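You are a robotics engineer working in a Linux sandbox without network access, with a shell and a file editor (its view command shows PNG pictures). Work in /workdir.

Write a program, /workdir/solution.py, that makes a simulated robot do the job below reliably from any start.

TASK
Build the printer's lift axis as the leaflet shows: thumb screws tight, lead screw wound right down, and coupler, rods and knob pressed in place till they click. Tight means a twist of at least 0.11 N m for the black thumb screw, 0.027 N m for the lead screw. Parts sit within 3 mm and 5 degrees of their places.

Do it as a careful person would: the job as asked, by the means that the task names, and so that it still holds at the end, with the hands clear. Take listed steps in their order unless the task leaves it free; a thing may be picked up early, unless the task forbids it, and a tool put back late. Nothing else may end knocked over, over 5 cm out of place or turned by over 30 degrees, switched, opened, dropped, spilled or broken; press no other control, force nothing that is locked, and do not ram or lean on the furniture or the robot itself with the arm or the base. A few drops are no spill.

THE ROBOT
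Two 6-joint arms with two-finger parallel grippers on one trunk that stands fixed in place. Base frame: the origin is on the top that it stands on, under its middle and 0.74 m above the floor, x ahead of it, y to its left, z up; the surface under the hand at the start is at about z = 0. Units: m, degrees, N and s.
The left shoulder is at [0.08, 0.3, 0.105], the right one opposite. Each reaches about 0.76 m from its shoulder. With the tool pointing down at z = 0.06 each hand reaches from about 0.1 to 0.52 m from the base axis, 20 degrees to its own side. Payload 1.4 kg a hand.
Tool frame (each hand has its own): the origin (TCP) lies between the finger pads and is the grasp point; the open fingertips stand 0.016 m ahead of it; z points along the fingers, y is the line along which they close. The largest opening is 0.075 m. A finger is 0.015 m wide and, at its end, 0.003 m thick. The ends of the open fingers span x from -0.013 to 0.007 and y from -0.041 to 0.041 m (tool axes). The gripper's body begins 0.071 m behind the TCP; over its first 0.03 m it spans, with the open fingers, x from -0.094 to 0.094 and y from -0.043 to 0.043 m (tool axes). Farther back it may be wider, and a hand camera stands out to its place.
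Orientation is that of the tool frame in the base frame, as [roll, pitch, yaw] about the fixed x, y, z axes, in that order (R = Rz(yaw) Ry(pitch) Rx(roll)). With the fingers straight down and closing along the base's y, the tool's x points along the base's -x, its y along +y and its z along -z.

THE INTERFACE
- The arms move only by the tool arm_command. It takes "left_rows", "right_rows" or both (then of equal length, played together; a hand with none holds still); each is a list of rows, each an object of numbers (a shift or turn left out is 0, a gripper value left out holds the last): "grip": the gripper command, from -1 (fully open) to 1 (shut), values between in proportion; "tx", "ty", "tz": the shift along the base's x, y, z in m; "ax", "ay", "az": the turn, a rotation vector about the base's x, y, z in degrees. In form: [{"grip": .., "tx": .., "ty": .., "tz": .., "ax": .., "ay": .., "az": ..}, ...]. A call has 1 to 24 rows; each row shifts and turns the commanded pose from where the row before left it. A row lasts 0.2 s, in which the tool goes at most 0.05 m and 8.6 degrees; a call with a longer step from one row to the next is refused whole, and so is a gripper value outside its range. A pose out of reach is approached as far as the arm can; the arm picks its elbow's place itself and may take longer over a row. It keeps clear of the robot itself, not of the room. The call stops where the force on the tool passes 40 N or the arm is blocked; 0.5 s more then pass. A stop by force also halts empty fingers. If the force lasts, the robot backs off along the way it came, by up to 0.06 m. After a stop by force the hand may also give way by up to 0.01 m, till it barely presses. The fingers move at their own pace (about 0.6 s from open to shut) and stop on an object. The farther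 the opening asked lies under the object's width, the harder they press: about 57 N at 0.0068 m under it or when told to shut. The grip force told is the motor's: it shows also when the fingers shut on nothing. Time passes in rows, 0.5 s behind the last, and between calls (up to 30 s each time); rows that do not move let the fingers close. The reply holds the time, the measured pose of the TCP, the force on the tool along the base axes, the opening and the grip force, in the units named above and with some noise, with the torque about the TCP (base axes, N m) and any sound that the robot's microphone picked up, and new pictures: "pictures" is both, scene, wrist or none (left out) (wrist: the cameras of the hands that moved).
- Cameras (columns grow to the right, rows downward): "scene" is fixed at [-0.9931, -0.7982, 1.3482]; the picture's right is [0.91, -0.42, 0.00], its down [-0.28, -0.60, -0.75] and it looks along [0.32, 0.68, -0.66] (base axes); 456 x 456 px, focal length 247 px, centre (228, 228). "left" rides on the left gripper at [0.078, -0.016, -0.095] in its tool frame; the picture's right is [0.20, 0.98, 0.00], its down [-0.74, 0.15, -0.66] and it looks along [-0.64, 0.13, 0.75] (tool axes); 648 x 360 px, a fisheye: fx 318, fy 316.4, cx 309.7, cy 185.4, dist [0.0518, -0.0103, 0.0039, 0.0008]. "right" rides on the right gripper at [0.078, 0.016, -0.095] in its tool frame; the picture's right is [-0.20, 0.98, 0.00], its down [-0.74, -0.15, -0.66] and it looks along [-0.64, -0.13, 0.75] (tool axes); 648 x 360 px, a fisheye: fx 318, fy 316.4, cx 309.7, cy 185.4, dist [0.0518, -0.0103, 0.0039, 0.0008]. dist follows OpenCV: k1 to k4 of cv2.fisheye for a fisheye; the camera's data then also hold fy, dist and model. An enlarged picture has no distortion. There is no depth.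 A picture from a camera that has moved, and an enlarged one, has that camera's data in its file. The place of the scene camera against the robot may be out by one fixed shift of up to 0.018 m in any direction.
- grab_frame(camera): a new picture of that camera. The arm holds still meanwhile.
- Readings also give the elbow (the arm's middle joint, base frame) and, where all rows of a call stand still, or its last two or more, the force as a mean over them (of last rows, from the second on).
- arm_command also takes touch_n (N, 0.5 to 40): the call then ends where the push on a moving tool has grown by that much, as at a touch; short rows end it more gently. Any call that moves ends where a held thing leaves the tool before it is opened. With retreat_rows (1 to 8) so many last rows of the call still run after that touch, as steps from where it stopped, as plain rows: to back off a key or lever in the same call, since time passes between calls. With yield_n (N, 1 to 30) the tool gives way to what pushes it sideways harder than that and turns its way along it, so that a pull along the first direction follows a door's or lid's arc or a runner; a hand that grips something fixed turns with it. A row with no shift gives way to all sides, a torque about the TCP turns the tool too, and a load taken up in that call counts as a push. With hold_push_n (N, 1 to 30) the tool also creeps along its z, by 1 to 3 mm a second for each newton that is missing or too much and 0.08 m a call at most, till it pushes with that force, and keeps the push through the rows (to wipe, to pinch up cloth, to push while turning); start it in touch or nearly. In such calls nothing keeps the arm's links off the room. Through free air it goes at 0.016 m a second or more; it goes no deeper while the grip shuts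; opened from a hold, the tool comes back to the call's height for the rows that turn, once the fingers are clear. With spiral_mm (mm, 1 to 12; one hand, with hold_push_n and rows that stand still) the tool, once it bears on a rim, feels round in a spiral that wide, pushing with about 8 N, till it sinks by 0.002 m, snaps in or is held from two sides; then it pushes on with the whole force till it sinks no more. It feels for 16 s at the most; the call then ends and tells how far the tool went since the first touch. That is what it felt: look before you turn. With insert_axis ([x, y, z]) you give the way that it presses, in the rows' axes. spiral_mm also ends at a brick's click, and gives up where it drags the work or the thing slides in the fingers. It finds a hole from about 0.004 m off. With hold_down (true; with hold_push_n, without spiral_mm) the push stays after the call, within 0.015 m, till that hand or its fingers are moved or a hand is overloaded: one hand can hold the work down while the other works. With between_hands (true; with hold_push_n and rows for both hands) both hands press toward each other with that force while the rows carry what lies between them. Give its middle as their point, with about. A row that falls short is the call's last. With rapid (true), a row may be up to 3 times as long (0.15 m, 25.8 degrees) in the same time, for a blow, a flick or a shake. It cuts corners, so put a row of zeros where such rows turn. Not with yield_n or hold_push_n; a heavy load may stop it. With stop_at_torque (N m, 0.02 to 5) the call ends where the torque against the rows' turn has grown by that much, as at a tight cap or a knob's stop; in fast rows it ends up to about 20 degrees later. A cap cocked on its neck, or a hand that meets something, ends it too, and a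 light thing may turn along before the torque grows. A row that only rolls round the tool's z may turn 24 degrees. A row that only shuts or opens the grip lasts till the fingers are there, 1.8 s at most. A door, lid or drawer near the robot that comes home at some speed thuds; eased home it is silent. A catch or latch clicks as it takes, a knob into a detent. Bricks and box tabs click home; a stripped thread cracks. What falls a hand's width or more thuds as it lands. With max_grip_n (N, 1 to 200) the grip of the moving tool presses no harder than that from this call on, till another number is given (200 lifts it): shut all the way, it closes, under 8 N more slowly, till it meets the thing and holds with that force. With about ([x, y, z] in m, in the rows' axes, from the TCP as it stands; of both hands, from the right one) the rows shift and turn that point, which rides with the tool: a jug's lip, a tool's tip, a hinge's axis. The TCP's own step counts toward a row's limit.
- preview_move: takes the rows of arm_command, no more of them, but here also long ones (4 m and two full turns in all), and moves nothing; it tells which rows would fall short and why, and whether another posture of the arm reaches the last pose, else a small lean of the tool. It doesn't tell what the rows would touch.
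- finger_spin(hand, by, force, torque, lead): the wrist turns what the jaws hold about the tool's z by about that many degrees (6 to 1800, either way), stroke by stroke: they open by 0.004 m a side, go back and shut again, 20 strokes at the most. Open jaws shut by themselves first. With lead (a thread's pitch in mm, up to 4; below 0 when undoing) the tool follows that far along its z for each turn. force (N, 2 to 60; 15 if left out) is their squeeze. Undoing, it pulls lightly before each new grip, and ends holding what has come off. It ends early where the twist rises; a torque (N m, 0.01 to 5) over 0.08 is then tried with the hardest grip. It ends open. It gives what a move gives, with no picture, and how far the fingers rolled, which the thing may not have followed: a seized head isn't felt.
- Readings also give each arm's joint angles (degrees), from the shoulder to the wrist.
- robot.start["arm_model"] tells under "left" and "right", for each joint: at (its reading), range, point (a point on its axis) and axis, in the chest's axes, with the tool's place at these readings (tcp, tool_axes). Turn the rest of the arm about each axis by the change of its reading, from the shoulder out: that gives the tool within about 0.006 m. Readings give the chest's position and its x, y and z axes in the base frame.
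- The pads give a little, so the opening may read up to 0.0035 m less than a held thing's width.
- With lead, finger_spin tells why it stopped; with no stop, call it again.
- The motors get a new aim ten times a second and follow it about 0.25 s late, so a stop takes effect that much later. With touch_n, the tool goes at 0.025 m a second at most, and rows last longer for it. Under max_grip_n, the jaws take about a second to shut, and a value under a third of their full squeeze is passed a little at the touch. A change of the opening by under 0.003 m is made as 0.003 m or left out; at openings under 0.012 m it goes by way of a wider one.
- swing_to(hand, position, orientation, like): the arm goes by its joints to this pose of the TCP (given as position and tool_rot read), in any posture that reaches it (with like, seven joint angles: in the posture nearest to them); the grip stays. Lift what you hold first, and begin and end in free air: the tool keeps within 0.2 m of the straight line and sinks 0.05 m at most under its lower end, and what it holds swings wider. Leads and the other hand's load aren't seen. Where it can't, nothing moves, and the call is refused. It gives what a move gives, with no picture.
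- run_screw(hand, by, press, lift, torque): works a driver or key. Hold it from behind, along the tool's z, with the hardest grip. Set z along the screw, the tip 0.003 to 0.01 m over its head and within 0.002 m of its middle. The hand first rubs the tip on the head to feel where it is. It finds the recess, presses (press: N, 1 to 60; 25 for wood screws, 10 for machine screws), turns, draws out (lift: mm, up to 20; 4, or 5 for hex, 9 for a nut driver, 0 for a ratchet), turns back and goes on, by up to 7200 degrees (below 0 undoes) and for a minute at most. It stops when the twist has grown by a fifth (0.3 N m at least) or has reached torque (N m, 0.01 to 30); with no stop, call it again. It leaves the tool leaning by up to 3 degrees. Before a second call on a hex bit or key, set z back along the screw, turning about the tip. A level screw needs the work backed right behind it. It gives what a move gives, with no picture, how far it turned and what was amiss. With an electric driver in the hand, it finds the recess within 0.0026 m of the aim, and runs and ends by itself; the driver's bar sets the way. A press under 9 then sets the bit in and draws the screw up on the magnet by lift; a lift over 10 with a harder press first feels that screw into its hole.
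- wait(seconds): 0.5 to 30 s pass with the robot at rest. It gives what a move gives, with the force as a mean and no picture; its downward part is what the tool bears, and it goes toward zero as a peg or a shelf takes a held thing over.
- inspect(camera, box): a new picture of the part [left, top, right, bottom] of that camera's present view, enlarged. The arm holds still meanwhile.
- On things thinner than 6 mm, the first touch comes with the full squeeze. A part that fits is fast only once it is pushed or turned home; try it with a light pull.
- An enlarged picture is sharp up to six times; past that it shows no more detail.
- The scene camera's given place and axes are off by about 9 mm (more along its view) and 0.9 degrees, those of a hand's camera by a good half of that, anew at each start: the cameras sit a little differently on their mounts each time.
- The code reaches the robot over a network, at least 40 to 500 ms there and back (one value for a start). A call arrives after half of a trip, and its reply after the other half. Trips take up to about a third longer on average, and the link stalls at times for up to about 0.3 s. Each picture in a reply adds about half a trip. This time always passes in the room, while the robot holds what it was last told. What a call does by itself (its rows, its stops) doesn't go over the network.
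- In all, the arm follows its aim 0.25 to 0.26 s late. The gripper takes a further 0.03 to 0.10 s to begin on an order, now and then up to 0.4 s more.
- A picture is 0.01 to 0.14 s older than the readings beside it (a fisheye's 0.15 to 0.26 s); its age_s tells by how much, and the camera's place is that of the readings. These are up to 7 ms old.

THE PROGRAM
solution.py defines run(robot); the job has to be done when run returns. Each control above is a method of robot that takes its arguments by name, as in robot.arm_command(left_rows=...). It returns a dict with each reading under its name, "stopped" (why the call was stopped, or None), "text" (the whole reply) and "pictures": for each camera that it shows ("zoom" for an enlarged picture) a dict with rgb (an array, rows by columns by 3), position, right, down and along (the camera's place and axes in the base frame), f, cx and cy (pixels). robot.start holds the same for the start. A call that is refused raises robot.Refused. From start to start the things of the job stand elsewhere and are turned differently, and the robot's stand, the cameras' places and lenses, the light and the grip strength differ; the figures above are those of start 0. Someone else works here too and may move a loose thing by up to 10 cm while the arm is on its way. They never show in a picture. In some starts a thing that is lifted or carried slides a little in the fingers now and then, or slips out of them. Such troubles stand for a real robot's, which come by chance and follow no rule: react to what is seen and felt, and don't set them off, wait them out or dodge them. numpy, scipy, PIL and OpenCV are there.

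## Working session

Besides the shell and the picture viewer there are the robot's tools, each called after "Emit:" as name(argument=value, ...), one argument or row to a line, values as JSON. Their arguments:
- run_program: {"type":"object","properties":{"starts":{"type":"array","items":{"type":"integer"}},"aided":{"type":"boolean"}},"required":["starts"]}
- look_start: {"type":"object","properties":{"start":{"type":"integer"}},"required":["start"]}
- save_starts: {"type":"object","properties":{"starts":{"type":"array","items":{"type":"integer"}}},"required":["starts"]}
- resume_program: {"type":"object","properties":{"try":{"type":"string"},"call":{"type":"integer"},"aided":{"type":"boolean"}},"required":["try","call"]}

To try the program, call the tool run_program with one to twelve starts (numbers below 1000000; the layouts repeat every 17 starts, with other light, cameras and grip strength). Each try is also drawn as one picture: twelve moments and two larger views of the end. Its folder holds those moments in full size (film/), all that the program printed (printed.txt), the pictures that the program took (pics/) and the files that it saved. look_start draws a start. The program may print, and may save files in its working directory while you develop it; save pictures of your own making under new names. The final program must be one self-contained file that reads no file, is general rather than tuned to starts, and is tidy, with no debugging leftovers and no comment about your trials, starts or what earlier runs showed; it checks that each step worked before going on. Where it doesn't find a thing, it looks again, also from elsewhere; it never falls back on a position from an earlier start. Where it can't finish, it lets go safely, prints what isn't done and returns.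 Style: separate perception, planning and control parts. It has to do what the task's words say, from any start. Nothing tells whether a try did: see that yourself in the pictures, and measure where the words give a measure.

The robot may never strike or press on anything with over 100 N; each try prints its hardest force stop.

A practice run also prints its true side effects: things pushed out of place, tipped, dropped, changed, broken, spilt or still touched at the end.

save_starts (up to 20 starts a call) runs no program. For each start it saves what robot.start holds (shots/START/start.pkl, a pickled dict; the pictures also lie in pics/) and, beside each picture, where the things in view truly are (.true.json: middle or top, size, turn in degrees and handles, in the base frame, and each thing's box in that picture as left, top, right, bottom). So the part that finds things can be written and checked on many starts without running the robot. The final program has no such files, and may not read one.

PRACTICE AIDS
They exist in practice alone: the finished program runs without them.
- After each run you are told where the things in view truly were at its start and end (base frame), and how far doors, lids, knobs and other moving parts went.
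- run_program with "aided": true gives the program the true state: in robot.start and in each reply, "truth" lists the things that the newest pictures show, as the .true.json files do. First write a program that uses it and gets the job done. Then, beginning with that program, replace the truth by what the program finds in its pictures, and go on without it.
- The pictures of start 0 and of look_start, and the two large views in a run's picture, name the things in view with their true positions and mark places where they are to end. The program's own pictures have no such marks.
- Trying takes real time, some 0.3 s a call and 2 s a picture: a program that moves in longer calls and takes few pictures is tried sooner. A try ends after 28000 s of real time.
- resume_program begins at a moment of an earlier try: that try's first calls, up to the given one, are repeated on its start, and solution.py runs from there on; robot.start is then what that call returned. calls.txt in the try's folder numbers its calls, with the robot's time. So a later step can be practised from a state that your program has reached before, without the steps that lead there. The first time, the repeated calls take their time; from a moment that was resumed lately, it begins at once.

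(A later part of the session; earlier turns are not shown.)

Emit:
run_program(
  starts=[0,1,2],
  aided=true,
)

```text
start 0: the program ran to its end; ended at 73 s after 50 calls; force stops 0; side effects: none; picture: runs/021_start0/film.png
truly, at the start (base frame, m): axis foot middle [0.156, 0.019, 0.023], turned -165.0 degrees; lift motor middle [0.309, 0.166, 0.03], turned 72.0 degrees; stop sleeve middle [0.326, 0.059, 0.03], turned -61.0 degrees; stop sleeve middle [0.282, -0.007, 0.03], turned -164.0 degrees; brass bushing middle [0.234, -0.089, 0.012], turned -109.0 degrees; lift carriage middle [0.134, -0.15, 0.01], turned -134.0 degrees; top block middle [0.26, -0.348, 0.009], turned 107.0 degrees; black thumb screw middle [0.379, -0.193, 0.009], turned -34.0 degrees; guide rod middle [0.312, -0.086, 0.09], turned 90.0 degrees; black thumb screw middle [0.36, -0.27, 0.009], turned -49.0 degrees; guide rod middle [0.312, -0.128, 0.09], turned 90.0 degrees; shaft coupler middle [0.281, 0.059, 0.01], turned 1.0 degrees; lead screw middle [0.312, -0.17, 0.073], turned 90.0 degrees; jog knob middle [0.261, 0.246, 0.009], turned 16.0 degrees; leaflet middle [0.489, 0.155, 0.133], turned -96.0 degrees; filament drive wheel middle [0.28, 0.422, 0.009], turned 90.0 degrees
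truly, at the end (base frame, m): axis foot middle [0.156, 0.019, 0.023], turned -165.0 degrees; lift motor middle [0.309, 0.166, 0.03], turned 72.0 degrees; motor strap middle [0.151, 0.213, 0.004], turned -117.0 degrees; stop sleeve middle [0.326, 0.059, 0.03], turned -61.0 degrees; brass bushing middle [0.032, 0.071, 0.012], turned 126.0 degrees; stop sleeve middle [0.282, -0.007, 0.03], turned -164.0 degrees; brass bushing middle [0.234, -0.089, 0.012], turned -109.0 degrees; lift carriage middle [0.134, -0.15, 0.01], turned -134.0 degrees; top block middle [0.26, -0.348, 0.009], turned 107.0 degrees; black thumb screw middle [0.379, -0.193, 0.009], turned -34.0 degrees; black thumb screw middle [0.36, -0.27, 0.009], turned -49.0 degrees; shaft coupler middle [0.281, 0.059, 0.01], turned 1.0 degrees; output bearing middle [0.217, 0.422, 0.004], turned 90.0 degrees; output carrier middle [0.147, 0.435, 0.018], turned -105.0 degrees; ring gear middle [0.164, 0.526, 0.015], turned -82.0 degrees; gearbox cover middle [0.274, 0.509, 0.007], turned -100.0 degrees

start 1: the program ran to its end; ended at 82 s after 52 calls; force stops 0; side effects: none; picture: runs/021_start1/film.png
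truly, at the start (base frame, m): axis foot middle [0.179, 0.1, 0.023], turned -87.0 degrees; lift motor middle [0.118, -0.152, 0.03], turned -88.0 degrees; motor strap middle [0.274, 0.284, 0.004], turned -68.0 degrees; stop sleeve middle [0.285, -0.005, 0.03], turned 16.0 degrees; brass bushing middle [0.366, 0.159, 0.012], turned -54.0 degrees; stop sleeve middle [0.348, 0.11, 0.03], turned 104.0 degrees; brass bushing middle [0.271, 0.131, 0.012], turned -177.0 degrees; lift carriage middle [0.226, -0.231, 0.01], turned -39.0 degrees; top block middle [0.125, -0.04, 0.009], turned 153.0 degrees; black thumb screw middle [0.362, -0.162, 0.026], turned 90.0 degrees; guide rod middle [0.362, -0.036, 0.09], turned 90.0 degrees; black thumb screw middle [0.408, -0.217, 0.006], turned -22.0 degrees; guide rod middle [0.362, -0.078, 0.09], turned 90.0 degrees; shaft coupler middle [0.259, 0.2, 0.01], turned 31.0 degrees; lead screw middle [0.362, -0.12, 0.073], turned 90.0 degrees; jog knob middle [0.248, 0.379, 0.009], turned 66.0 degrees
truly, at the end (base frame, m): axis foot middle [0.179, 0.1, 0.023], turned -87.0 degrees; lift motor middle [0.118, -0.152, 0.03], turned -88.0 degrees; motor strap middle [0.274, 0.284, 0.004], turned -68.0 degrees; stop sleeve middle [0.285, -0.005, 0.03], turned 16.0 degrees; brass bushing middle [0.366, 0.159, 0.012], turned -54.0 degrees; stop sleeve middle [0.348, 0.11, 0.03], turned 104.0 degrees; brass bushing middle [0.271, 0.131, 0.012], turned -177.0 degrees; lift carriage middle [0.226, -0.231, 0.01], turned -39.0 degrees; top block middle [0.125, -0.04, 0.009], turned 153.0 degrees; guide rod middle [0.362, -0.036, 0.09], turned 90.0 degrees; black thumb screw middle [0.408, -0.217, 0.006], turned -22.0 degrees; guide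 rod middle [0.362, -0.078, 0.09], turned 90.0 degrees; shaft coupler middle [0.259, 0.2, 0.01], turned 31.0 degrees; output carrier middle [0.197, 0.485, 0.018], turned -105.0 degrees; output bearing middle [0.267, 0.472, 0.004], turned 90.0 degrees; filament drive wheel middle [0.33, 0.472, 0.009], turned 90.0 degrees

start 2: the program ran to its end; ended at 80 s after 53 calls; force stops 0; side effects: none; picture: runs/021_start2/film.png
truly, at the start (base frame, m): axis foot middle [0.227, -0.158, 0.023], turned -140.0 degrees; lift motor middle [0.373, -0.055, 0.03], turned 119.0 degrees; motor strap middle [0.31, 0.124, 0.004], turned -93.0 degrees; stop sleeve middle [0.394, 0.019, 0.03], turned 170.0 degrees; brass bushing middle [0.501, -0.245, 0.012], turned -14.0 degrees; lift carriage middle [0.301, -0.311, 0.01], turned -157.0 degrees; top block middle [0.527, -0.382, 0.009], turned -41.0 degrees; black thumb screw middle [0.412, -0.312, 0.026], turned 90.0 degrees; guide rod middle [0.412, -0.186, 0.09], turned 90.0 degrees; black thumb screw middle [0.418, -0.405, 0.009], turned -134.0 degrees; guide rod middle [0.412, -0.225, 0.09], turned 90.0 degrees; shaft coupler middle [0.353, 0.227, 0.01], turned 21.0 degrees; lead screw middle [0.412, -0.273, 0.073], turned 91.0 degrees; jog knob middle [0.405, 0.178, 0.009], turned 43.0 degrees; filament drive wheel middle [0.38, 0.322, 0.009], turned 90.0 degrees; output bearing middle [0.317, 0.322, 0.004], turned 90.0 degrees
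truly, at the end (base frame, m): axis foot middle [0.227, -0.158, 0.023], turned -140.0 degrees; lift motor middle [0.373, -0.055, 0.03], turned 119.0 degrees; stop sleeve middle [0.271, -0.011, 0.03], turned -104.0 degrees; brass bushing middle [0.212, -0.048, 0.012], turned -91.0 degrees; brass bushing middle [0.501, -0.245, 0.012], turned -14.0 degrees; lift carriage middle [0.301, -0.311, 0.01], turned -157.0 degrees; top block middle [0.527, -0.382, 0.009], turned -41.0 degrees; black thumb screw middle [0.412, -0.312, 0.026], turned 90.0 degrees; guide rod middle [0.412, -0.186, 0.09], turned 90.0 degrees; black thumb screw middle [0.418, -0.405, 0.009], turned -134.0 degrees; guide rod middle [0.412, -0.228, 0.09], turned 90.0 degrees; shaft coupler middle [0.353, 0.227, 0.01], turned 21.0 degrees; lead screw middle [0.412, -0.273, 0.073], turned 91.0 degrees; jog knob middle [0.405, 0.178, 0.009], turned 43.0 degrees; ring gear middle [0.264, 0.426, 0.015], turned -82.0 degrees; output bearing middle [0.317, 0.322, 0.004], turned 90.0 degrees
```

```bash
cd /workdir/runs; for d in 021*; do echo $d; cut -c1-150 $d/log.txt | grep -v errors; done
```

```text
021_start0
[9 13] fit#0 right right sup 0.94 n 180 surprise 3.0  [-7.1 -0.7  8.3  0.5 -0.1 -0. ]
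[13 15] identify name=foot merits=[0.84, 0.84, 0.11, 0.05, 0.04, 0.1]
[13 15] fit#1 right foot sup 0.87 n 493 surprise 1.4  [ 2.8 -2.   7.6  0.6 -1.9 -0. ]
[16 18] fit#2 right foot sup 0.79 n 496 surprise 1.8  [-1.4  7.1  3.7  0.3  0.8 -0.1]
[30 44] fit#3 left left sup 0.97 n 180 surprise 0.9  [ 1.5  1.3 -1.5 -0.1 -0.1 -0.3]
[34 47] fit#4 left foot sup 0.90 n 471 surprise 1.7  [ 6.7 -2.2  0.7 -0.1 -3.   1.8]
[37 50] fit#5 left foot sup 0.78 n 462 surprise 2.2  [-1.1  1.1  1.8  0.4  0.6  0.4]
[42 55] fit#6 left foot sup 0.76 n 495 surprise 2.8  [-4.7  4.9 -7.9  1.4  0.7 -0.2]
[50 73] ([0.156, 0.019, 0.023], -165.0, 0, 'est', [0.1543, 0.018, 0.0223], 14.6, 0.0) [[0.156, 0.019, 0.023]]
[50 73] CHECKPOINT survey 50
021_start1
[9 14] fit#0 right right sup 0.97 n 180 surprise 2.9  [-7.6  5.9  6.  -0.4  0.2  0. ]
[13 17] identify name=foot merits=[0.05, 0.1, 0.22, 0.89, 0.19, 0.07]
[13 17] fit#1 right foot sup 0.92 n 473 surprise 1.7  [ 9.9 -6.8 -6.  -2.9  1.9  0. ]
[16 20] fit#2 right foot sup 0.70 n 495 surprise 1.3  [ 8.1  3.7  4.9  0.7 -0.4 -0.1]
[30 49] fit#3 left left sup 0.86 n 180 surprise 2.3  [ 8.7 -2.6 -1.5  0.1  0.1 -0.2]
[34 51] fit#4 left foot sup 0.90 n 400 surprise 2.6  [-6.5  0.6  9.5 -0.7  0.7  5.5]
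[37 55] fit#5 left foot sup 0.71 n 501 surprise 1.2  [-5.6  0.9  1.6  0.2  0.4  0. ]
[42 61] fit#6 left foot sup 0.70 n 494 surprise 1.2  [ 4.  -0.7 -1.7  0.1 -0.6 -0.1]
[46 65] fit#7 left foot sup 0.60 n 458 surprise 1.9  [ 1.8 -1.  -1.4 -0.1 -0.1 -0. ]
[52 82] ([0.179, 0.1, 0.023], -87.0, 0, 'est', [0.178, 0.1026, 0.0223], 92.3, 0.0) [[0.179, 0.1, 0.023]]
[52 82] CHECKPOINT survey 52
021_start2
[9 14] fit#0 right right sup 0.96 n 180 surprise 1.0  [-1.4 -0.3 -3.4  0.1  0.1 -0.2]
[11 14] identify name=foot merits=[0.12, 0.86, 0.86, 0.09, 0.08, 0.07]
[11 14] fit#1 right foot sup 0.89 n 472 surprise 0.8  [ 1.5  1.8  3.9 -0.3 -1.3  0. ]
[14 17] fit#2 right foot sup 0.87 n 359 surprise 1.3  [ 2.7  1.8  0.  -0.  -0.5  0.1]
[17 20] fit#3 right foot sup 0.81 n 299 surprise 2.2  [-1.3 -1.3 -0.1  0.1  0.7 -0.2]
[22 26] fit#4 right foot sup 0.77 n 465 surprise 1.6  [ 0.5 -1.2  0.4  0.2  0.  -0.2]
[25 29] fit#5 right foot sup 0.75 n 472 surprise 1.4  [-0.4 -0.1 -0.7  0.2  0.1  0. ]
[29 38] fit#6 right foot sup 0.76 n 433 surprise 1.0  [-1.3 -0.1 -0.4  0.1  0.1 -0. ]
[34 49] fit#7 left left sup 0.93 n 180 surprise 1.9  [-1.7 -5.1  5.6  0.1  0.1 -0.1]
[38 51] fit#8 left foot sup 0.87 n 447 surprise 0.8  [ 2.6 -0.7  1.  -0.3 -0.2 -1.2]
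[41 55] fit#9 left foot sup 0.84 n 496 surprise 1.9  [-3.3 -0.9  5.9 -0.3  0.6 -0.1]
[53 80] ([0.227, -0.158, 0.023], -140.0, 0, 'est', [0.2292, -0.1568, 0.0223], 39.8, 0.0) [[0.227, -0.158, 0.023]]
[53 80] CHECKPOINT survey 53
```

```bash
cd /workdir; wc -l dev/src/*.py dev/*.py; cat solution.py
```

```text
   130 dev/src/a_geometry.py
   116 dev/src/b_shapes.py
    96 dev/src/b_tparts.py
   156 dev/src/c_robot.py
   259 dev/src/d_edges.py
   151 dev/src/e_belief.py
   163 dev/src/f_eyes.py
   156 dev/src/g_plan.py
    52 dev/src/g_tgrasp.py
   182 dev/src/h_control.py
    12 dev/src/i_skills.py
    94 dev/base0.py
    31 dev/dimfit.py
    42 dev/dims2.py
    10 dev/ed.py
    36 dev/errfit.py
    34 dev/errfit2.py
   139 dev/exp.py
    47 dev/fingfit.py
    38 dev/footfit.py
    13 dev/fv.py
    19 dev/ident.py
    14 dev/ident2.py
    14 dev/kin.py
    24 dev/lay.py
    51 dev/lib.py
    13 dev/ml.py
    20 dev/mont.py
    18 dev/reach.py
    36 dev/svposes.py
  2166 total
import sys; sys.path.insert(0,'/workdir/dev')
from exp import *
def run(robot):
    x=setup(robot);b=x.belief;x.extra=UNSEEN;shots=[];things=list(robot.start['truth'])
    lift(x)
    go=lambda h,q:travel(x,h,q+(b.errors[h][0]*0),berth=0.025)
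    go('left',mirrored('left',PARKED))
    for h in('right','left'):
        known=False
        for k,q in enumerate(SURVEY_POSTURES):
            q=mirrored(h,q);q=np.clip(q,LOWEST+b.errors[h][0]+3,HIGHEST+b.errors[h][0]-3)
            if not go(h,q): continue
            if k==0: x.eyes.measure_fingers(h)
            pic=x.link.picture(h);v=View(pic,x.eyes.tint[h]);things+=TRACE.truth
            shots.append(dict(hand=h,pic=pic,q={k:b.reading[k].copy() for k in HANDS},play={k:b.play[k].copy() for k in HANDS}))
            if 'foot' not in b.local: known=x.eyes.spot_foot(h,v)
            else:
                T=b.relative(camera_of(h),'foot')[0];c=v.project(apply(T,[0,0,0.02]))
                if v.holds(c,25) and T[2,3]>0.05:
                    if not known:
                        m=(likeness('teal',v.tones(cv2.blur(v.smooth,(3,3))))>0.5).astype(np.uint8);_,lab,stt,cen=cv2.connectedComponentsWithStats(m)
                        j=1+np.argmax(stt[1:,4]/(60+np.linalg.norm(cen[1:]-c,axis=1)))
                        G=frame(Rotation.from_rotvec(np.cross(v.rays(c),v.rays(cen[j]))).as_matrix())@T
                        b.constrain(camera_of(h),'foot',G,np.linalg.inv(spread(8,10)))
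                    known=x.eyes.measure(h,'foot') or known
        report(x,h);go(h,mirrored(h,PARKED))
    u={}
    for t in things: u.setdefault((t['name'],)+tuple(np.round(np.array(t['centre'])/0.01).astype(int)),t)
    TRACE.say(truth_of(x,'foot') if 'foot' in b.local else 'NO FOOT',[t['centre'] for t in u.values() if t['name']=='axis foot'])
    pickle.dump(dict(shots=shots,b=b.__dict__,tint=x.eyes.tint,truth=list(u.values()),last=things),open('log.pkl','wb'));save(x,'survey')
```

```bash
cd /workdir/dev/src; cat a_geometry.py b_shapes.py b_tparts.py c_robot.py
```

```text
"""Builds the printer's lift axis with two arms, guided by the wrist cameras.

Parts of the program: geometry, models of the parts and the robot, perception,
planning, control, and the steps of the leaflet. Lengths are in m, angles in degrees.
"""
import itertools

import cv2
import numpy as np
from scipy.sparse.csgraph import dijkstra
from scipy.spatial import ConvexHull
from scipy.spatial.distance import cdist
from scipy.spatial.transform import Rotation

# ======================================================================================
# Geometry
# ======================================================================================

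MM = 0.001
X, Y, Z = np.eye(3)


def unit(v):
    v = np.asarray(v, float)
    return v / np.maximum(np.linalg.norm(v, axis=-1, keepdims=True), 1e-12)


def norm(v):
    return float(np.linalg.norm(v))


def wrap(angle, period=360.0):
    return (angle + period / 2) % period - period / 2


def heading(v):
    return float(np.degrees(np.arctan2(v[1], v[0])))


def angle_between(a, b):
    return float(np.degrees(np.arccos(np.clip(unit(a) @ unit(b), -1, 1))))


def frame(rotation=None, origin=None):
    T = np.eye(4)
    if rotation is not None:
        T[:3, :3] = rotation
    if origin is not None:
        T[:3, 3] = origin
    return T


def shift(x=0.0, y=0.0, z=0.0):
    return frame(origin=(x, y, z))


def turn(axis, angle):
    return frame(cv2.Rodrigues(unit(axis) * np.radians(angle))[0])


def inverse(T):
    return frame(T[:3, :3].T, -T[:3, :3].T @ T[:3, 3])


def apply(T, points):
    return np.asarray(points, float) @ T[:3, :3].T + T[:3, 3]


def from_twist(d):
    """A frame from a shift and a rotation vector in radians."""
    return frame(cv2.Rodrigues(np.asarray(d[3:6], float))[0], d[:3])


def to_twist(T):
    R = T[:3, :3]
    w = np.array([R[2, 1] - R[1, 2], R[0, 2] - R[2, 0], R[1, 0] - R[0, 1]]) / 2
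    cos = (R[0, 0] + R[1, 1] + R[2, 2] - 1) / 2
    if cos < -0.9:
        w = Rotation.from_matrix(R).as_rotvec()
    else:
        sin = np.sqrt(w @ w)
        w = w * (np.arctan2(sin, cos) / sin if sin > 1e-9 else 1.0)
    return np.concatenate([T[:3, 3], w])


def skew(v):
    return np.array([[0, -v[2], v[1]], [v[2], 0, -v[0]], [-v[1], v[0], 0.0]])


def adjoint(T):
    """Carries a twist from the axes of T into those of its parent."""
    A = np.zeros((6, 6))
    A[:3, :3] = A[3:, 3:] = T[:3, :3]
    A[:3, 3:] = skew(T[:3, 3]) @ T[:3, :3]
    return A


def spread(shifts, turns):
    """Covariance of a twist from its standard deviations in mm and degrees."""
    return np.diag(np.concatenate([np.broadcast_to(shifts, 3) * MM,
                                   np.radians(np.broadcast_to(turns, 3))]) ** 2)


def on_table(x, y, yaw=0.0, z=0.0):
    return shift(x, y, z) @ turn(Z, yaw)


def yaw_of(T):
    return heading(T[:3, 0])


def lean_of(T):
    return angle_between(T[:3, 2], Z)


def moved(T, offset):
    """The frame T shifted along its parent's axes."""
    return frame(origin=offset) @ T


def between(A, B, share):
    """The frame that lies so far along the straight way from A to B."""
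    return A @ from_twist(to_twist(inverse(A) @ B) * share)


def upright(T):
    """The frame T swung about its origin till its z points straight up."""
    axis = np.cross(T[:3, 2], Z)
    swing = turn(axis, lean_of(T)) if norm(axis) > 1e-9 else np.eye(4)
    return frame(swing[:3, :3] @ T[:3, :3], T[:3, 3])


# ======================================================================================
# Models of the parts
# ======================================================================================

class Solid:
    """A convex upright prism or cylinder; its sizes are given in mm."""

    def __init__(self, outline, z0, z1, colour, holes=(), under=(), bevel=0.4):
        self.circle = np.array(outline, float) * MM if np.ndim(outline) == 1 else None
        self.outline = self.polygon(outline)
        self.holes = [(self.polygon(h), np.ndim(h) == 1, on_top) for on_top, these in ((True, holes), (False, under))
                      for h in these]
        self.z0, self.z1, self.bevel = z0 * MM, z1 * MM, bevel * MM
        self.colour = colour
        sides = np.roll(self.outline, -1, 0) - self.outline
        self.outward = unit(np.c_[sides[:, 1], -sides[:, 0], np.zeros(len(sides))])
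        self.normals = np.vstack([self.outward, Z, -Z])
        self.offsets = np.r_[(self.outward[:, :2] * self.outline).sum(1), self.z1, -self.z0]

    @staticmethod
    def polygon(outline):
        if np.ndim(outline) == 2:
            return np.array(outline, float) * MM
        a = np.linspace(0, 2 * np.pi, 28, endpoint=False)
        return (np.array(outline[:2]) + outline[2] * np.c_[np.cos(a), np.sin(a)]) * MM

    def cast(self, eye, rays):
        """Distance along each ray to the solid (inf for a miss) and the face that is hit."""
        return cast_convex(self.normals, self.offsets, eye, rays)

    def in_hole(self, points, faces):
        inside = np.zeros(len(points), bool)
        for hole, _, on_top in self.holes:
            sides = np.roll(hole, -1, 0) - hole
            d = points[:, None, :2] - hole
            inside |= (sides[:, 0] * d[..., 1] - sides[:, 1] * d[..., 0] > 0).all(1) & (
                faces == len(self.normals) - 1 - on_top)
        return inside

    def edges(self, eye, spacing):
        """Points and tangents on the edges that face the eye."""
        found = []
        top, bottom, cut = eye[2] > self.z1, eye[2] < self.z0, self.bevel / 2
        for z, seen in ((self.z1 - cut, top), (self.z0 + cut, bottom)):
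            if self.circle is not None:
                p, t = along_circle(self.circle[:2], self.circle[2] - cut, z, spacing)
            else:
                p, t = along_polygon(self.outline, z, spacing)
                p -= cut * np.cross(t, Z)
            keep = seen | ((np.cross(t, Z) * (eye - p)).sum(1) > 0)
            found.append((p[keep], t[keep]))
        if self.circle is not None:
            to_eye = eye[:2] - self.circle[:2]
            half = np.arccos(min(1.0, self.circle[2] / max(norm(to_eye), 1e-6)))
            a = np.arctan2(to_eye[1], to_eye[0]) + np.array([-half, half])
            corners = self.circle[:2] + self.circle[2] * np.c_[np.cos(a), np.sin(a)]
        else:
            facing = self.outward @ eye > self.offsets[:-2]
            corners = self.outline[facing != np.roll(facing, 1)]
        found += [along_line(np.r_[c, self.z0], np.r_[c, self.z1], spacing) for c in corners]
        for hole, is_round, on_top in self.holes:
            if top if on_top else bottom:
                z, centre = self.z1 - cut if on_top else self.z0 + cut, hole.mean(0)
                found.append(along_circle(centre, norm(hole[0] - centre), z, spacing) if is_round
                             else along_polygon(hole, z, spacing))
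        return np.vstack([f[0] for f in found]), np.vstack([f[1] for f in found])


class Hull:
    """A convex body, given by its corners, that hides things from the camera."""

    def __init__(self, corners, colour):
        planes = np.unique(ConvexHull(corners).equations.round(7), axis=0)
        self.normals, self.offsets = planes[:, :3], -planes[:, 3]
        self.colour, self.holes = colour, ()

    def cast(self, eye, rays):
        return cast_convex(self.normals, self.offsets, eye, rays)


def cast_convex(normals, offsets, eye, rays):
    slope = rays @ normals.T
    t = (offsets - normals @ eye) / np.where(np.abs(slope) < 1e-9, 1e-9, slope)
    entering = np.where(slope < 0, t, -np.inf)
    enter, leave = entering.max(1), np.where(slope >= 0, t, np.inf).min(1)
    return np.where((enter < leave) & (enter > 0), enter, np.inf), entering.argmax(1)


def along_line(a, b, spacing):
    n = max(1, int(round(norm(b - a) / spacing)))
    return a + np.outer((np.arange(n) + 0.5) / n, b - a), np.tile(unit(b - a), (n, 1))


def along_polygon(corners, z, spacing):
    lines = [along_line(np.r_[a, z], np.r_[b, z], spacing)
             for a, b in zip(corners, np.roll(corners, -1, 0))]
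    return np.vstack([line[0] for line in lines]), np.vstack([line[1] for line in lines])


def along_circle(centre, radius, z, spacing):
    n = max(16, int(2 * np.pi * radius / spacing))
    a = (np.arange(n) + 0.5) * 2 * np.pi / n
    points = np.c_[centre[0] + radius * np.cos(a), centre[1] + radius * np.sin(a), np.full(n, z)]
    return points, np.c_[-np.sin(a), np.cos(a), np.zeros(n)]


def octagon(length, width, corner):
    a, b, c = length / 2, width / 2, corner
    return [(a, c - b), (a, b - c), (a - c, b), (c - a, b),
            (-a, b - c), (-a, c - b), (c - a, -b), (a - c, -b)]


def disc(diameter, x=0.0, y=0.0):
    return (x, y, diameter / 2)


def bar(colour, z0, z1, holes=()):
    return Solid(octagon(116, 34, 8), z0, z1, colour, holes=holes, bevel=0.7)


POST_Y, ROD_X = 31.0, 42.0
SHAPES = {
    'foot': [Solid(octagon(150, 86, 6), 0, 6, 'dark', bevel=0.7),
             Solid(octagon(116, 54, 8), 6, 26, 'teal', bevel=0.7,
                   holes=[octagon(42.7, 42.7, 3.5), disc(10.5, ROD_X), disc(10.5, -ROD_X)]),
             *(Solid(disc(14, 0, y), 6, 44.5, 'teal', holes=[disc(5.6, 0, y)], bevel=0.7) for y in (POST_Y, -POST_Y))],
    'motor': [Solid(octagon(42, 42, 4), 0, 8.5, 'alloy'), Solid(octagon(41.8, 41.8, 6), 8.5, 29.6, 'dark'),
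              Solid(octagon(42, 42, 4), 29.6, 38, 'alloy',
                    holes=[disc(3, x, y) for x in (-15.5, 15.5) for y in (-15.5, 15.5)]),
              Solid(disc(22.3), 38, 40, 'alloy'), Solid(disc(5), 40, 60, 'steel')],
    'strap': [Solid(octagon(78, 34, 7), 0, 8.2, 'orange', bevel=0.7,
                    holes=[disc(22.4), disc(5.2, POST_Y), disc(5.2, -POST_Y)])],
    'screw': [Solid(disc(4.8), 0, 16, 'steel'), Solid(disc(9.8), 16, 21, 'dark'), Solid(disc(16.7), 21, 32, 'dark')],
    'coupler': [Solid(disc(19), 0, 25, 'blue', bevel=0.8, holes=[disc(8.8)], under=[disc(5.6)])],
    'rod': [Solid(disc(10), 0, 159.7, 'steel'), Solid(disc(10.05), 159.7, 168.8, 'dark'),
            Solid(disc(9.5), 168.8, 170, 'steel')],
    'sleeve': [Solid(disc(20), 0, 60, 'white', holes=[disc(11.8)], under=[disc(11.8)])],
    'carriage': [bar('orange', 0, 16, [disc(14.9, ROD_X), disc(14.9, -ROD_X)]),
                 Solid(disc(21.5), 16, 20.2, 'gold', holes=[disc(10.3)])],
    'bushing': [Solid(disc(14.8), 0, 15, 'gold'), Solid(disc(21), 15, 24, 'gold', holes=[disc(11.7)])],
    'lead screw': [Solid(disc(8), 0, 135, 'steel')],
    'top block': [bar('teal', 0, 18), Solid(disc(22), 18, 19, 'steel', holes=[disc(8.5)])],
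    'knob': [Solid(disc(25.6), 0, 17, 'red')],
    'stand': [Solid(octagon(220, 42, 4), 0, 4.5, 'dark'),
              Solid(octagon(196, 25, 4), 4.5, 25.5, 'dark',
                    holes=[disc(11.5, 84), disc(11.5, 42), disc(9.3), disc(5.4, -42), disc(5.4, -84)])],
}


def kind_of(name):
    return name.rstrip(' 12')


def shape_of(name):
    return SHAPES[kind_of(name)]


def bounds(solids):
    """Lowest and highest corner of the box round the solids."""
    corners = np.vstack([np.c_[s.outline, np.full(len(s.outline), z)] for s in solids for z in (s.z0, s.z1)])
    return corners.min(0), corners.max(0)


def middle_of(name):
    return sum(bounds(shape_of(name))) / 2


def corners_of(solids):
    return np.array(list(itertools.product(*np.array(bounds(solids)).T)))


def part_balls(name):
    """Balls (x, y, z, radius) that fill a part."""
    balls = []
    for solid in shape_of(name):
        low, high = bounds([solid])
        radius = float(np.clip((high - low).min() / 2, 0.004, 0.011))
        spans = [np.linspace(a + radius, b - radius, 1 + int((b - a) / radius / 2)) if b - a > 2.4 * radius
                 else [(a + b) / 2] for a, b in zip(low, high)]
        balls += [(*centre, radius) for centre in itertools.product(*spans)]
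    return np.array(balls)


SYMMETRY = {'foot': 2, 'motor': 4, 'strap': 2, 'carriage': 2, 'top block': 2, 'stand': 1}


def symmetry_of(name):
    """How many turns about its upright axis leave a part the same; 0 for a round one."""
    return SYMMETRY.get(kind_of(name), 0)


def main_solid(name):
    return max(shape_of(name), key=lambda solid: np.prod(np.subtract(*bounds([solid])[::-1])))


def heart_of(name):
    return sum(bounds([main_solid(name)])) / 2


def resting_poses(name):
    """The ways a part can rest on the table, as frames from the spot under its heart; upright first."""
    if symmetry_of(name):
        return [np.eye(4)]
    profile = np.array([(side * s.circle[2], z) for s in shape_of(name) for side in (-1, 1) for z in (s.z0, s.z1)])
    hull, poses = ConvexHull(profile), []
    for (out, up, offset), (a, b) in zip(hull.equations, hull.simplices):
        if out > -1e-6 and norm(profile[a] - profile[b]) > max(0.008, 0.3 * -offset, 0.1 * np.ptp(profile[:, 1])):
            T = shift(z=-offset) @ turn(Y, np.degrees(np.arctan2(out, -up)))
            poses.append(moved(T, -apply(T, heart_of(name)) * [1, 1, 0]))
    return sorted(poses, key=lean_of)


# ======================================================================================
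# Model of the robot
# ======================================================================================

HANDS = ('left', 'right')
SIDE = {'left': 1, 'right': -1}
OTHER = {'left': 'right', 'right': 'left'}
LINKS = np.array([[0.06, 0, 0.064], [0.02, 0, 0.041], [0, 0, 0.264], [-0.06, 0, 0.245],
                  [0, 0, 0.074], [0, 0, 0.035], [0.044, 0, 0.1314]])
JOINT_AXES = (2, 1, 1, 1, 0, 2)
LOWEST = np.array([-148.0, -88, 25, -88, -88, -118])
HIGHEST = np.array([173.0, 118, 175, 88, 88, 118])
DOWN = frame(np.diag([-1.0, 1.0, -1.0]))
FULL_OPENING = 0.0748
PINCH = np.array([-1.0, 0.0, 9.0]) * MM
STIFFNESS = np.radians([80.0, 80, 80, 10, 10, 10])


def camera_of(hand):
    return hand + ' camera'


def shoulder(hand):
    return np.array([LINKS[0, 0], 0.3 * SIDE[hand], 0.0])


def joints_of(hand, reported):
    """The six joint angles of the model from the seven of a reading."""
    q = np.array(reported, float)[[0, 1, 3, 4, 5, 6]] - [0, 0, 0, 0, 90, 0]
    return q * [-SIDE[hand], 1, 1, 1, -SIDE[hand], -SIDE[hand]]


def chain(hand, q):
    """Frames of the six joints and of the tool; q may hold many postures."""
    q = np.radians(q)
    frames = np.zeros(q.shape[:-1] + (7, 4, 4))
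    frames[..., range(4), range(4)] = 1
    frames[..., :3, 3] = LINKS
    frames[..., 0, 1, 3] = shoulder(hand)[1]
    for j, axis in enumerate(JOINT_AXES):
        a, b = (axis + 1) % 3, (axis + 2) % 3
        frames[..., j, a, a] = frames[..., j, b, b] = np.cos(q[..., j])
        frames[..., j, b, a] = np.sin(q[..., j])
        frames[..., j, a, b] = -frames[..., j, b, a]
    for j in range(1, 7):
        frames[..., j, :, :] = frames[..., j - 1, :, :] @ frames[..., j, :, :]
    return frames


def tool_at(hand, q):
    return chain(hand, q)[..., 6, :, :]


def joint_twists(frames):
    """How each joint (columns) moves the tool, as twists in the base frame."""
    axes = np.array([frames[j, :3, axis] for j, axis in enumerate(JOINT_AXES)])
    return np.c_[np.cross(frames[:6, :3, 3], axes), axes].T


def solve_joints(hand, T):
    """Joint angles for tool poses; NaN where the arm is too short."""
    R = T[..., :3, :3]
    wrist = T[..., :3, 3] - R @ (LINKS[5] + LINKS[6]) - shoulder(hand)
    base = np.arctan2(wrist[..., 1], wrist[..., 0])
    cos, sin = np.cos(base)[..., None], np.sin(base)[..., None]
    ahead, aside = cos * R[..., 0, :] + sin * R[..., 1, :], cos * R[..., 1, :] - sin * R[..., 0, :]
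    pitch = np.arctan2(ahead[..., 2], R[..., 2, 2]) % (2 * np.pi)
    u = np.hypot(wrist[..., 0], wrist[..., 1]) - LINKS[1, 0] - LINKS[4, 2] * np.sin(pitch)
    v = wrist[..., 2] - LINKS[0, 2] - LINKS[1, 2] - LINKS[4, 2] * np.cos(pitch)
    upper, fore = LINKS[2, 2], norm(LINKS[3])
    bend = (u * u + v * v - upper ** 2 - fore ** 2) / (2 * upper * fore)
    bend = np.arccos(np.where(np.abs(bend) < 1, bend, np.nan))
    lift = np.arctan2(u, v) - np.arctan2(fore * np.sin(bend), upper + fore * np.cos(bend))
    elbow = bend + np.arctan2(-LINKS[3, 0], LINKS[3, 2])
    return np.degrees(np.stack([base, lift, elbow, pitch - lift - elbow,
                                -np.arcsin(np.clip(aside[..., 2], -1, 1)),
                                np.arctan2(aside[..., 0], aside[..., 1])], -1))


def weight_torques(frames, weights):
    """What weights (last joint that carries it, place, N) put on each joint, in N m."""
    torques = np.zeros(frames.shape[:-3] + (6,))
    for j, axis in enumerate(JOINT_AXES):
        lever = sum(np.asarray(weight)[..., None] * (place - frames[..., j, :3, 3])
                    for joint, place, weight in weights if joint >= j)
        direction = frames[..., j, :3, axis]
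        torques[..., j] = direction[..., 1] * lever[..., 0] - direction[..., 0] * lever[..., 1]
    return torques


def load_torques(frames, load):
    return weight_torques(frames, [(5, frames[..., 6, :3, :] @ np.r_[PINCH, 1], load)])


def gravity_torques(frames, load):
    at = frames[..., :3, 3]
    links = [(j, (at[..., j, :] + at[..., j + 1, :]) / 2, weight) for j, weight in ((1, 12.8), (2, 9.8), (3, 4.6))]
    return weight_torques(frames, links + [(4, at[..., 5, :], 3.6), (5, frames[..., 6, :3, :] @ [-0.04, 0, -0.09, 1], 6.9)]
                          ) + load_torques(frames, load)


def yielding(hand, q, load):
    """How far the soft joints give way to a downward force between the fingers, in degrees."""
    return load_torques(chain(hand, q), load) / STIFFNESS


# A finger's cross-sections in mm: z, far edge in x, and outer face from the pad's plane.
FINGER_SECTIONS = np.array([[16.6, -7.0, 2.9], [-9.3, -31.0, 7.5], [-47.7, -66.0, 23.6], [-62.0, -92.0, 23.6]])
FINGER_FACE = 5.0


def finger_corners(opening, side, sections):
    return MM * np.array([[x, side * (y + opening / 2 / MM), z] for z, far, outer in sections
                          for x in (far, FINGER_FACE) for y in (0.0, outer)])


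def finger_bodies(opening):
    return [Hull(finger_corners(opening, side, FINGER_SECTIONS[i:i + 2]), 'finger')
            for side in (-1, 1) for i in range(len(FINGER_SECTIONS) - 1)]


def finger_balls(opening):
    """Balls (x, y, z, radius) that fill the fingers, in the tool frame."""
    balls = []
    for z, count in ((14.6, 3), (9, 3), (2, 4), (-6, 4), (-15, 4), (-26, 4), (-39, 4), (-56, 5)):
        far, outer = (np.interp(-z, -FINGER_SECTIONS[:, 0], FINGER_SECTIONS[:, k]) for k in (1, 2))
        radius = max(2.0, outer / 2)
        for x in np.linspace(far + 0.8 * radius, FINGER_FACE - 0.8 * radius, count):
            balls += [(x, side * (opening / 2 / MM + outer / 2), z, radius) for side in (-1, 1)]
    return np.array(balls) * MM


def hand_balls(hand):
    """Balls that fill the gripper's body and its camera, in the tool frame."""
    aside = -16 * SIDE[hand]
    rails = [(x, y, -84, 14) for x in (-82, -58, -32, -6) for y in (-34, -12, 12, 34)]
    body = [(-44, 0, z, 36) for z in (-112, -145, -180)]
    camera = [(x, aside, -108, 9) for x in (10, 30, 50)] + [(85, aside, -103, 22)]
    return np.array(rails + body + camera) * MM


# Balls that fill the arm: the joint whose frame they ride in, and (x, y, z, radius) in mm.
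ARM_BALLS = [(0, [(0, 0, -30, 50), (20, 0, 41, 55)]),
             (1, [(0, 0, z, 42) for z in (70, 135, 200, 264)]),
             (2, [(-60, 0, z, 40) for z in (30, 100, 170, 245)]),
             (3, [(-55, 0, 30, 36), (-62, 0, 74, 40)])]


def arm_balls(frames, on_tool):
    """Balls of the whole arm at these frames, for one posture or many; on_tool come first."""
    groups = [(6, on_tool)] + [(joint, np.array(balls) * MM) for joint, balls in ARM_BALLS]
    centres = [balls[:, :3] @ np.swapaxes(frames[..., joint, :3, :3], -1, -2) + frames[..., joint, None, :3, 3]
               for joint, balls in groups]
    return np.concatenate(centres, -2), np.concatenate([balls[:, 3] for _, balls in groups])
```

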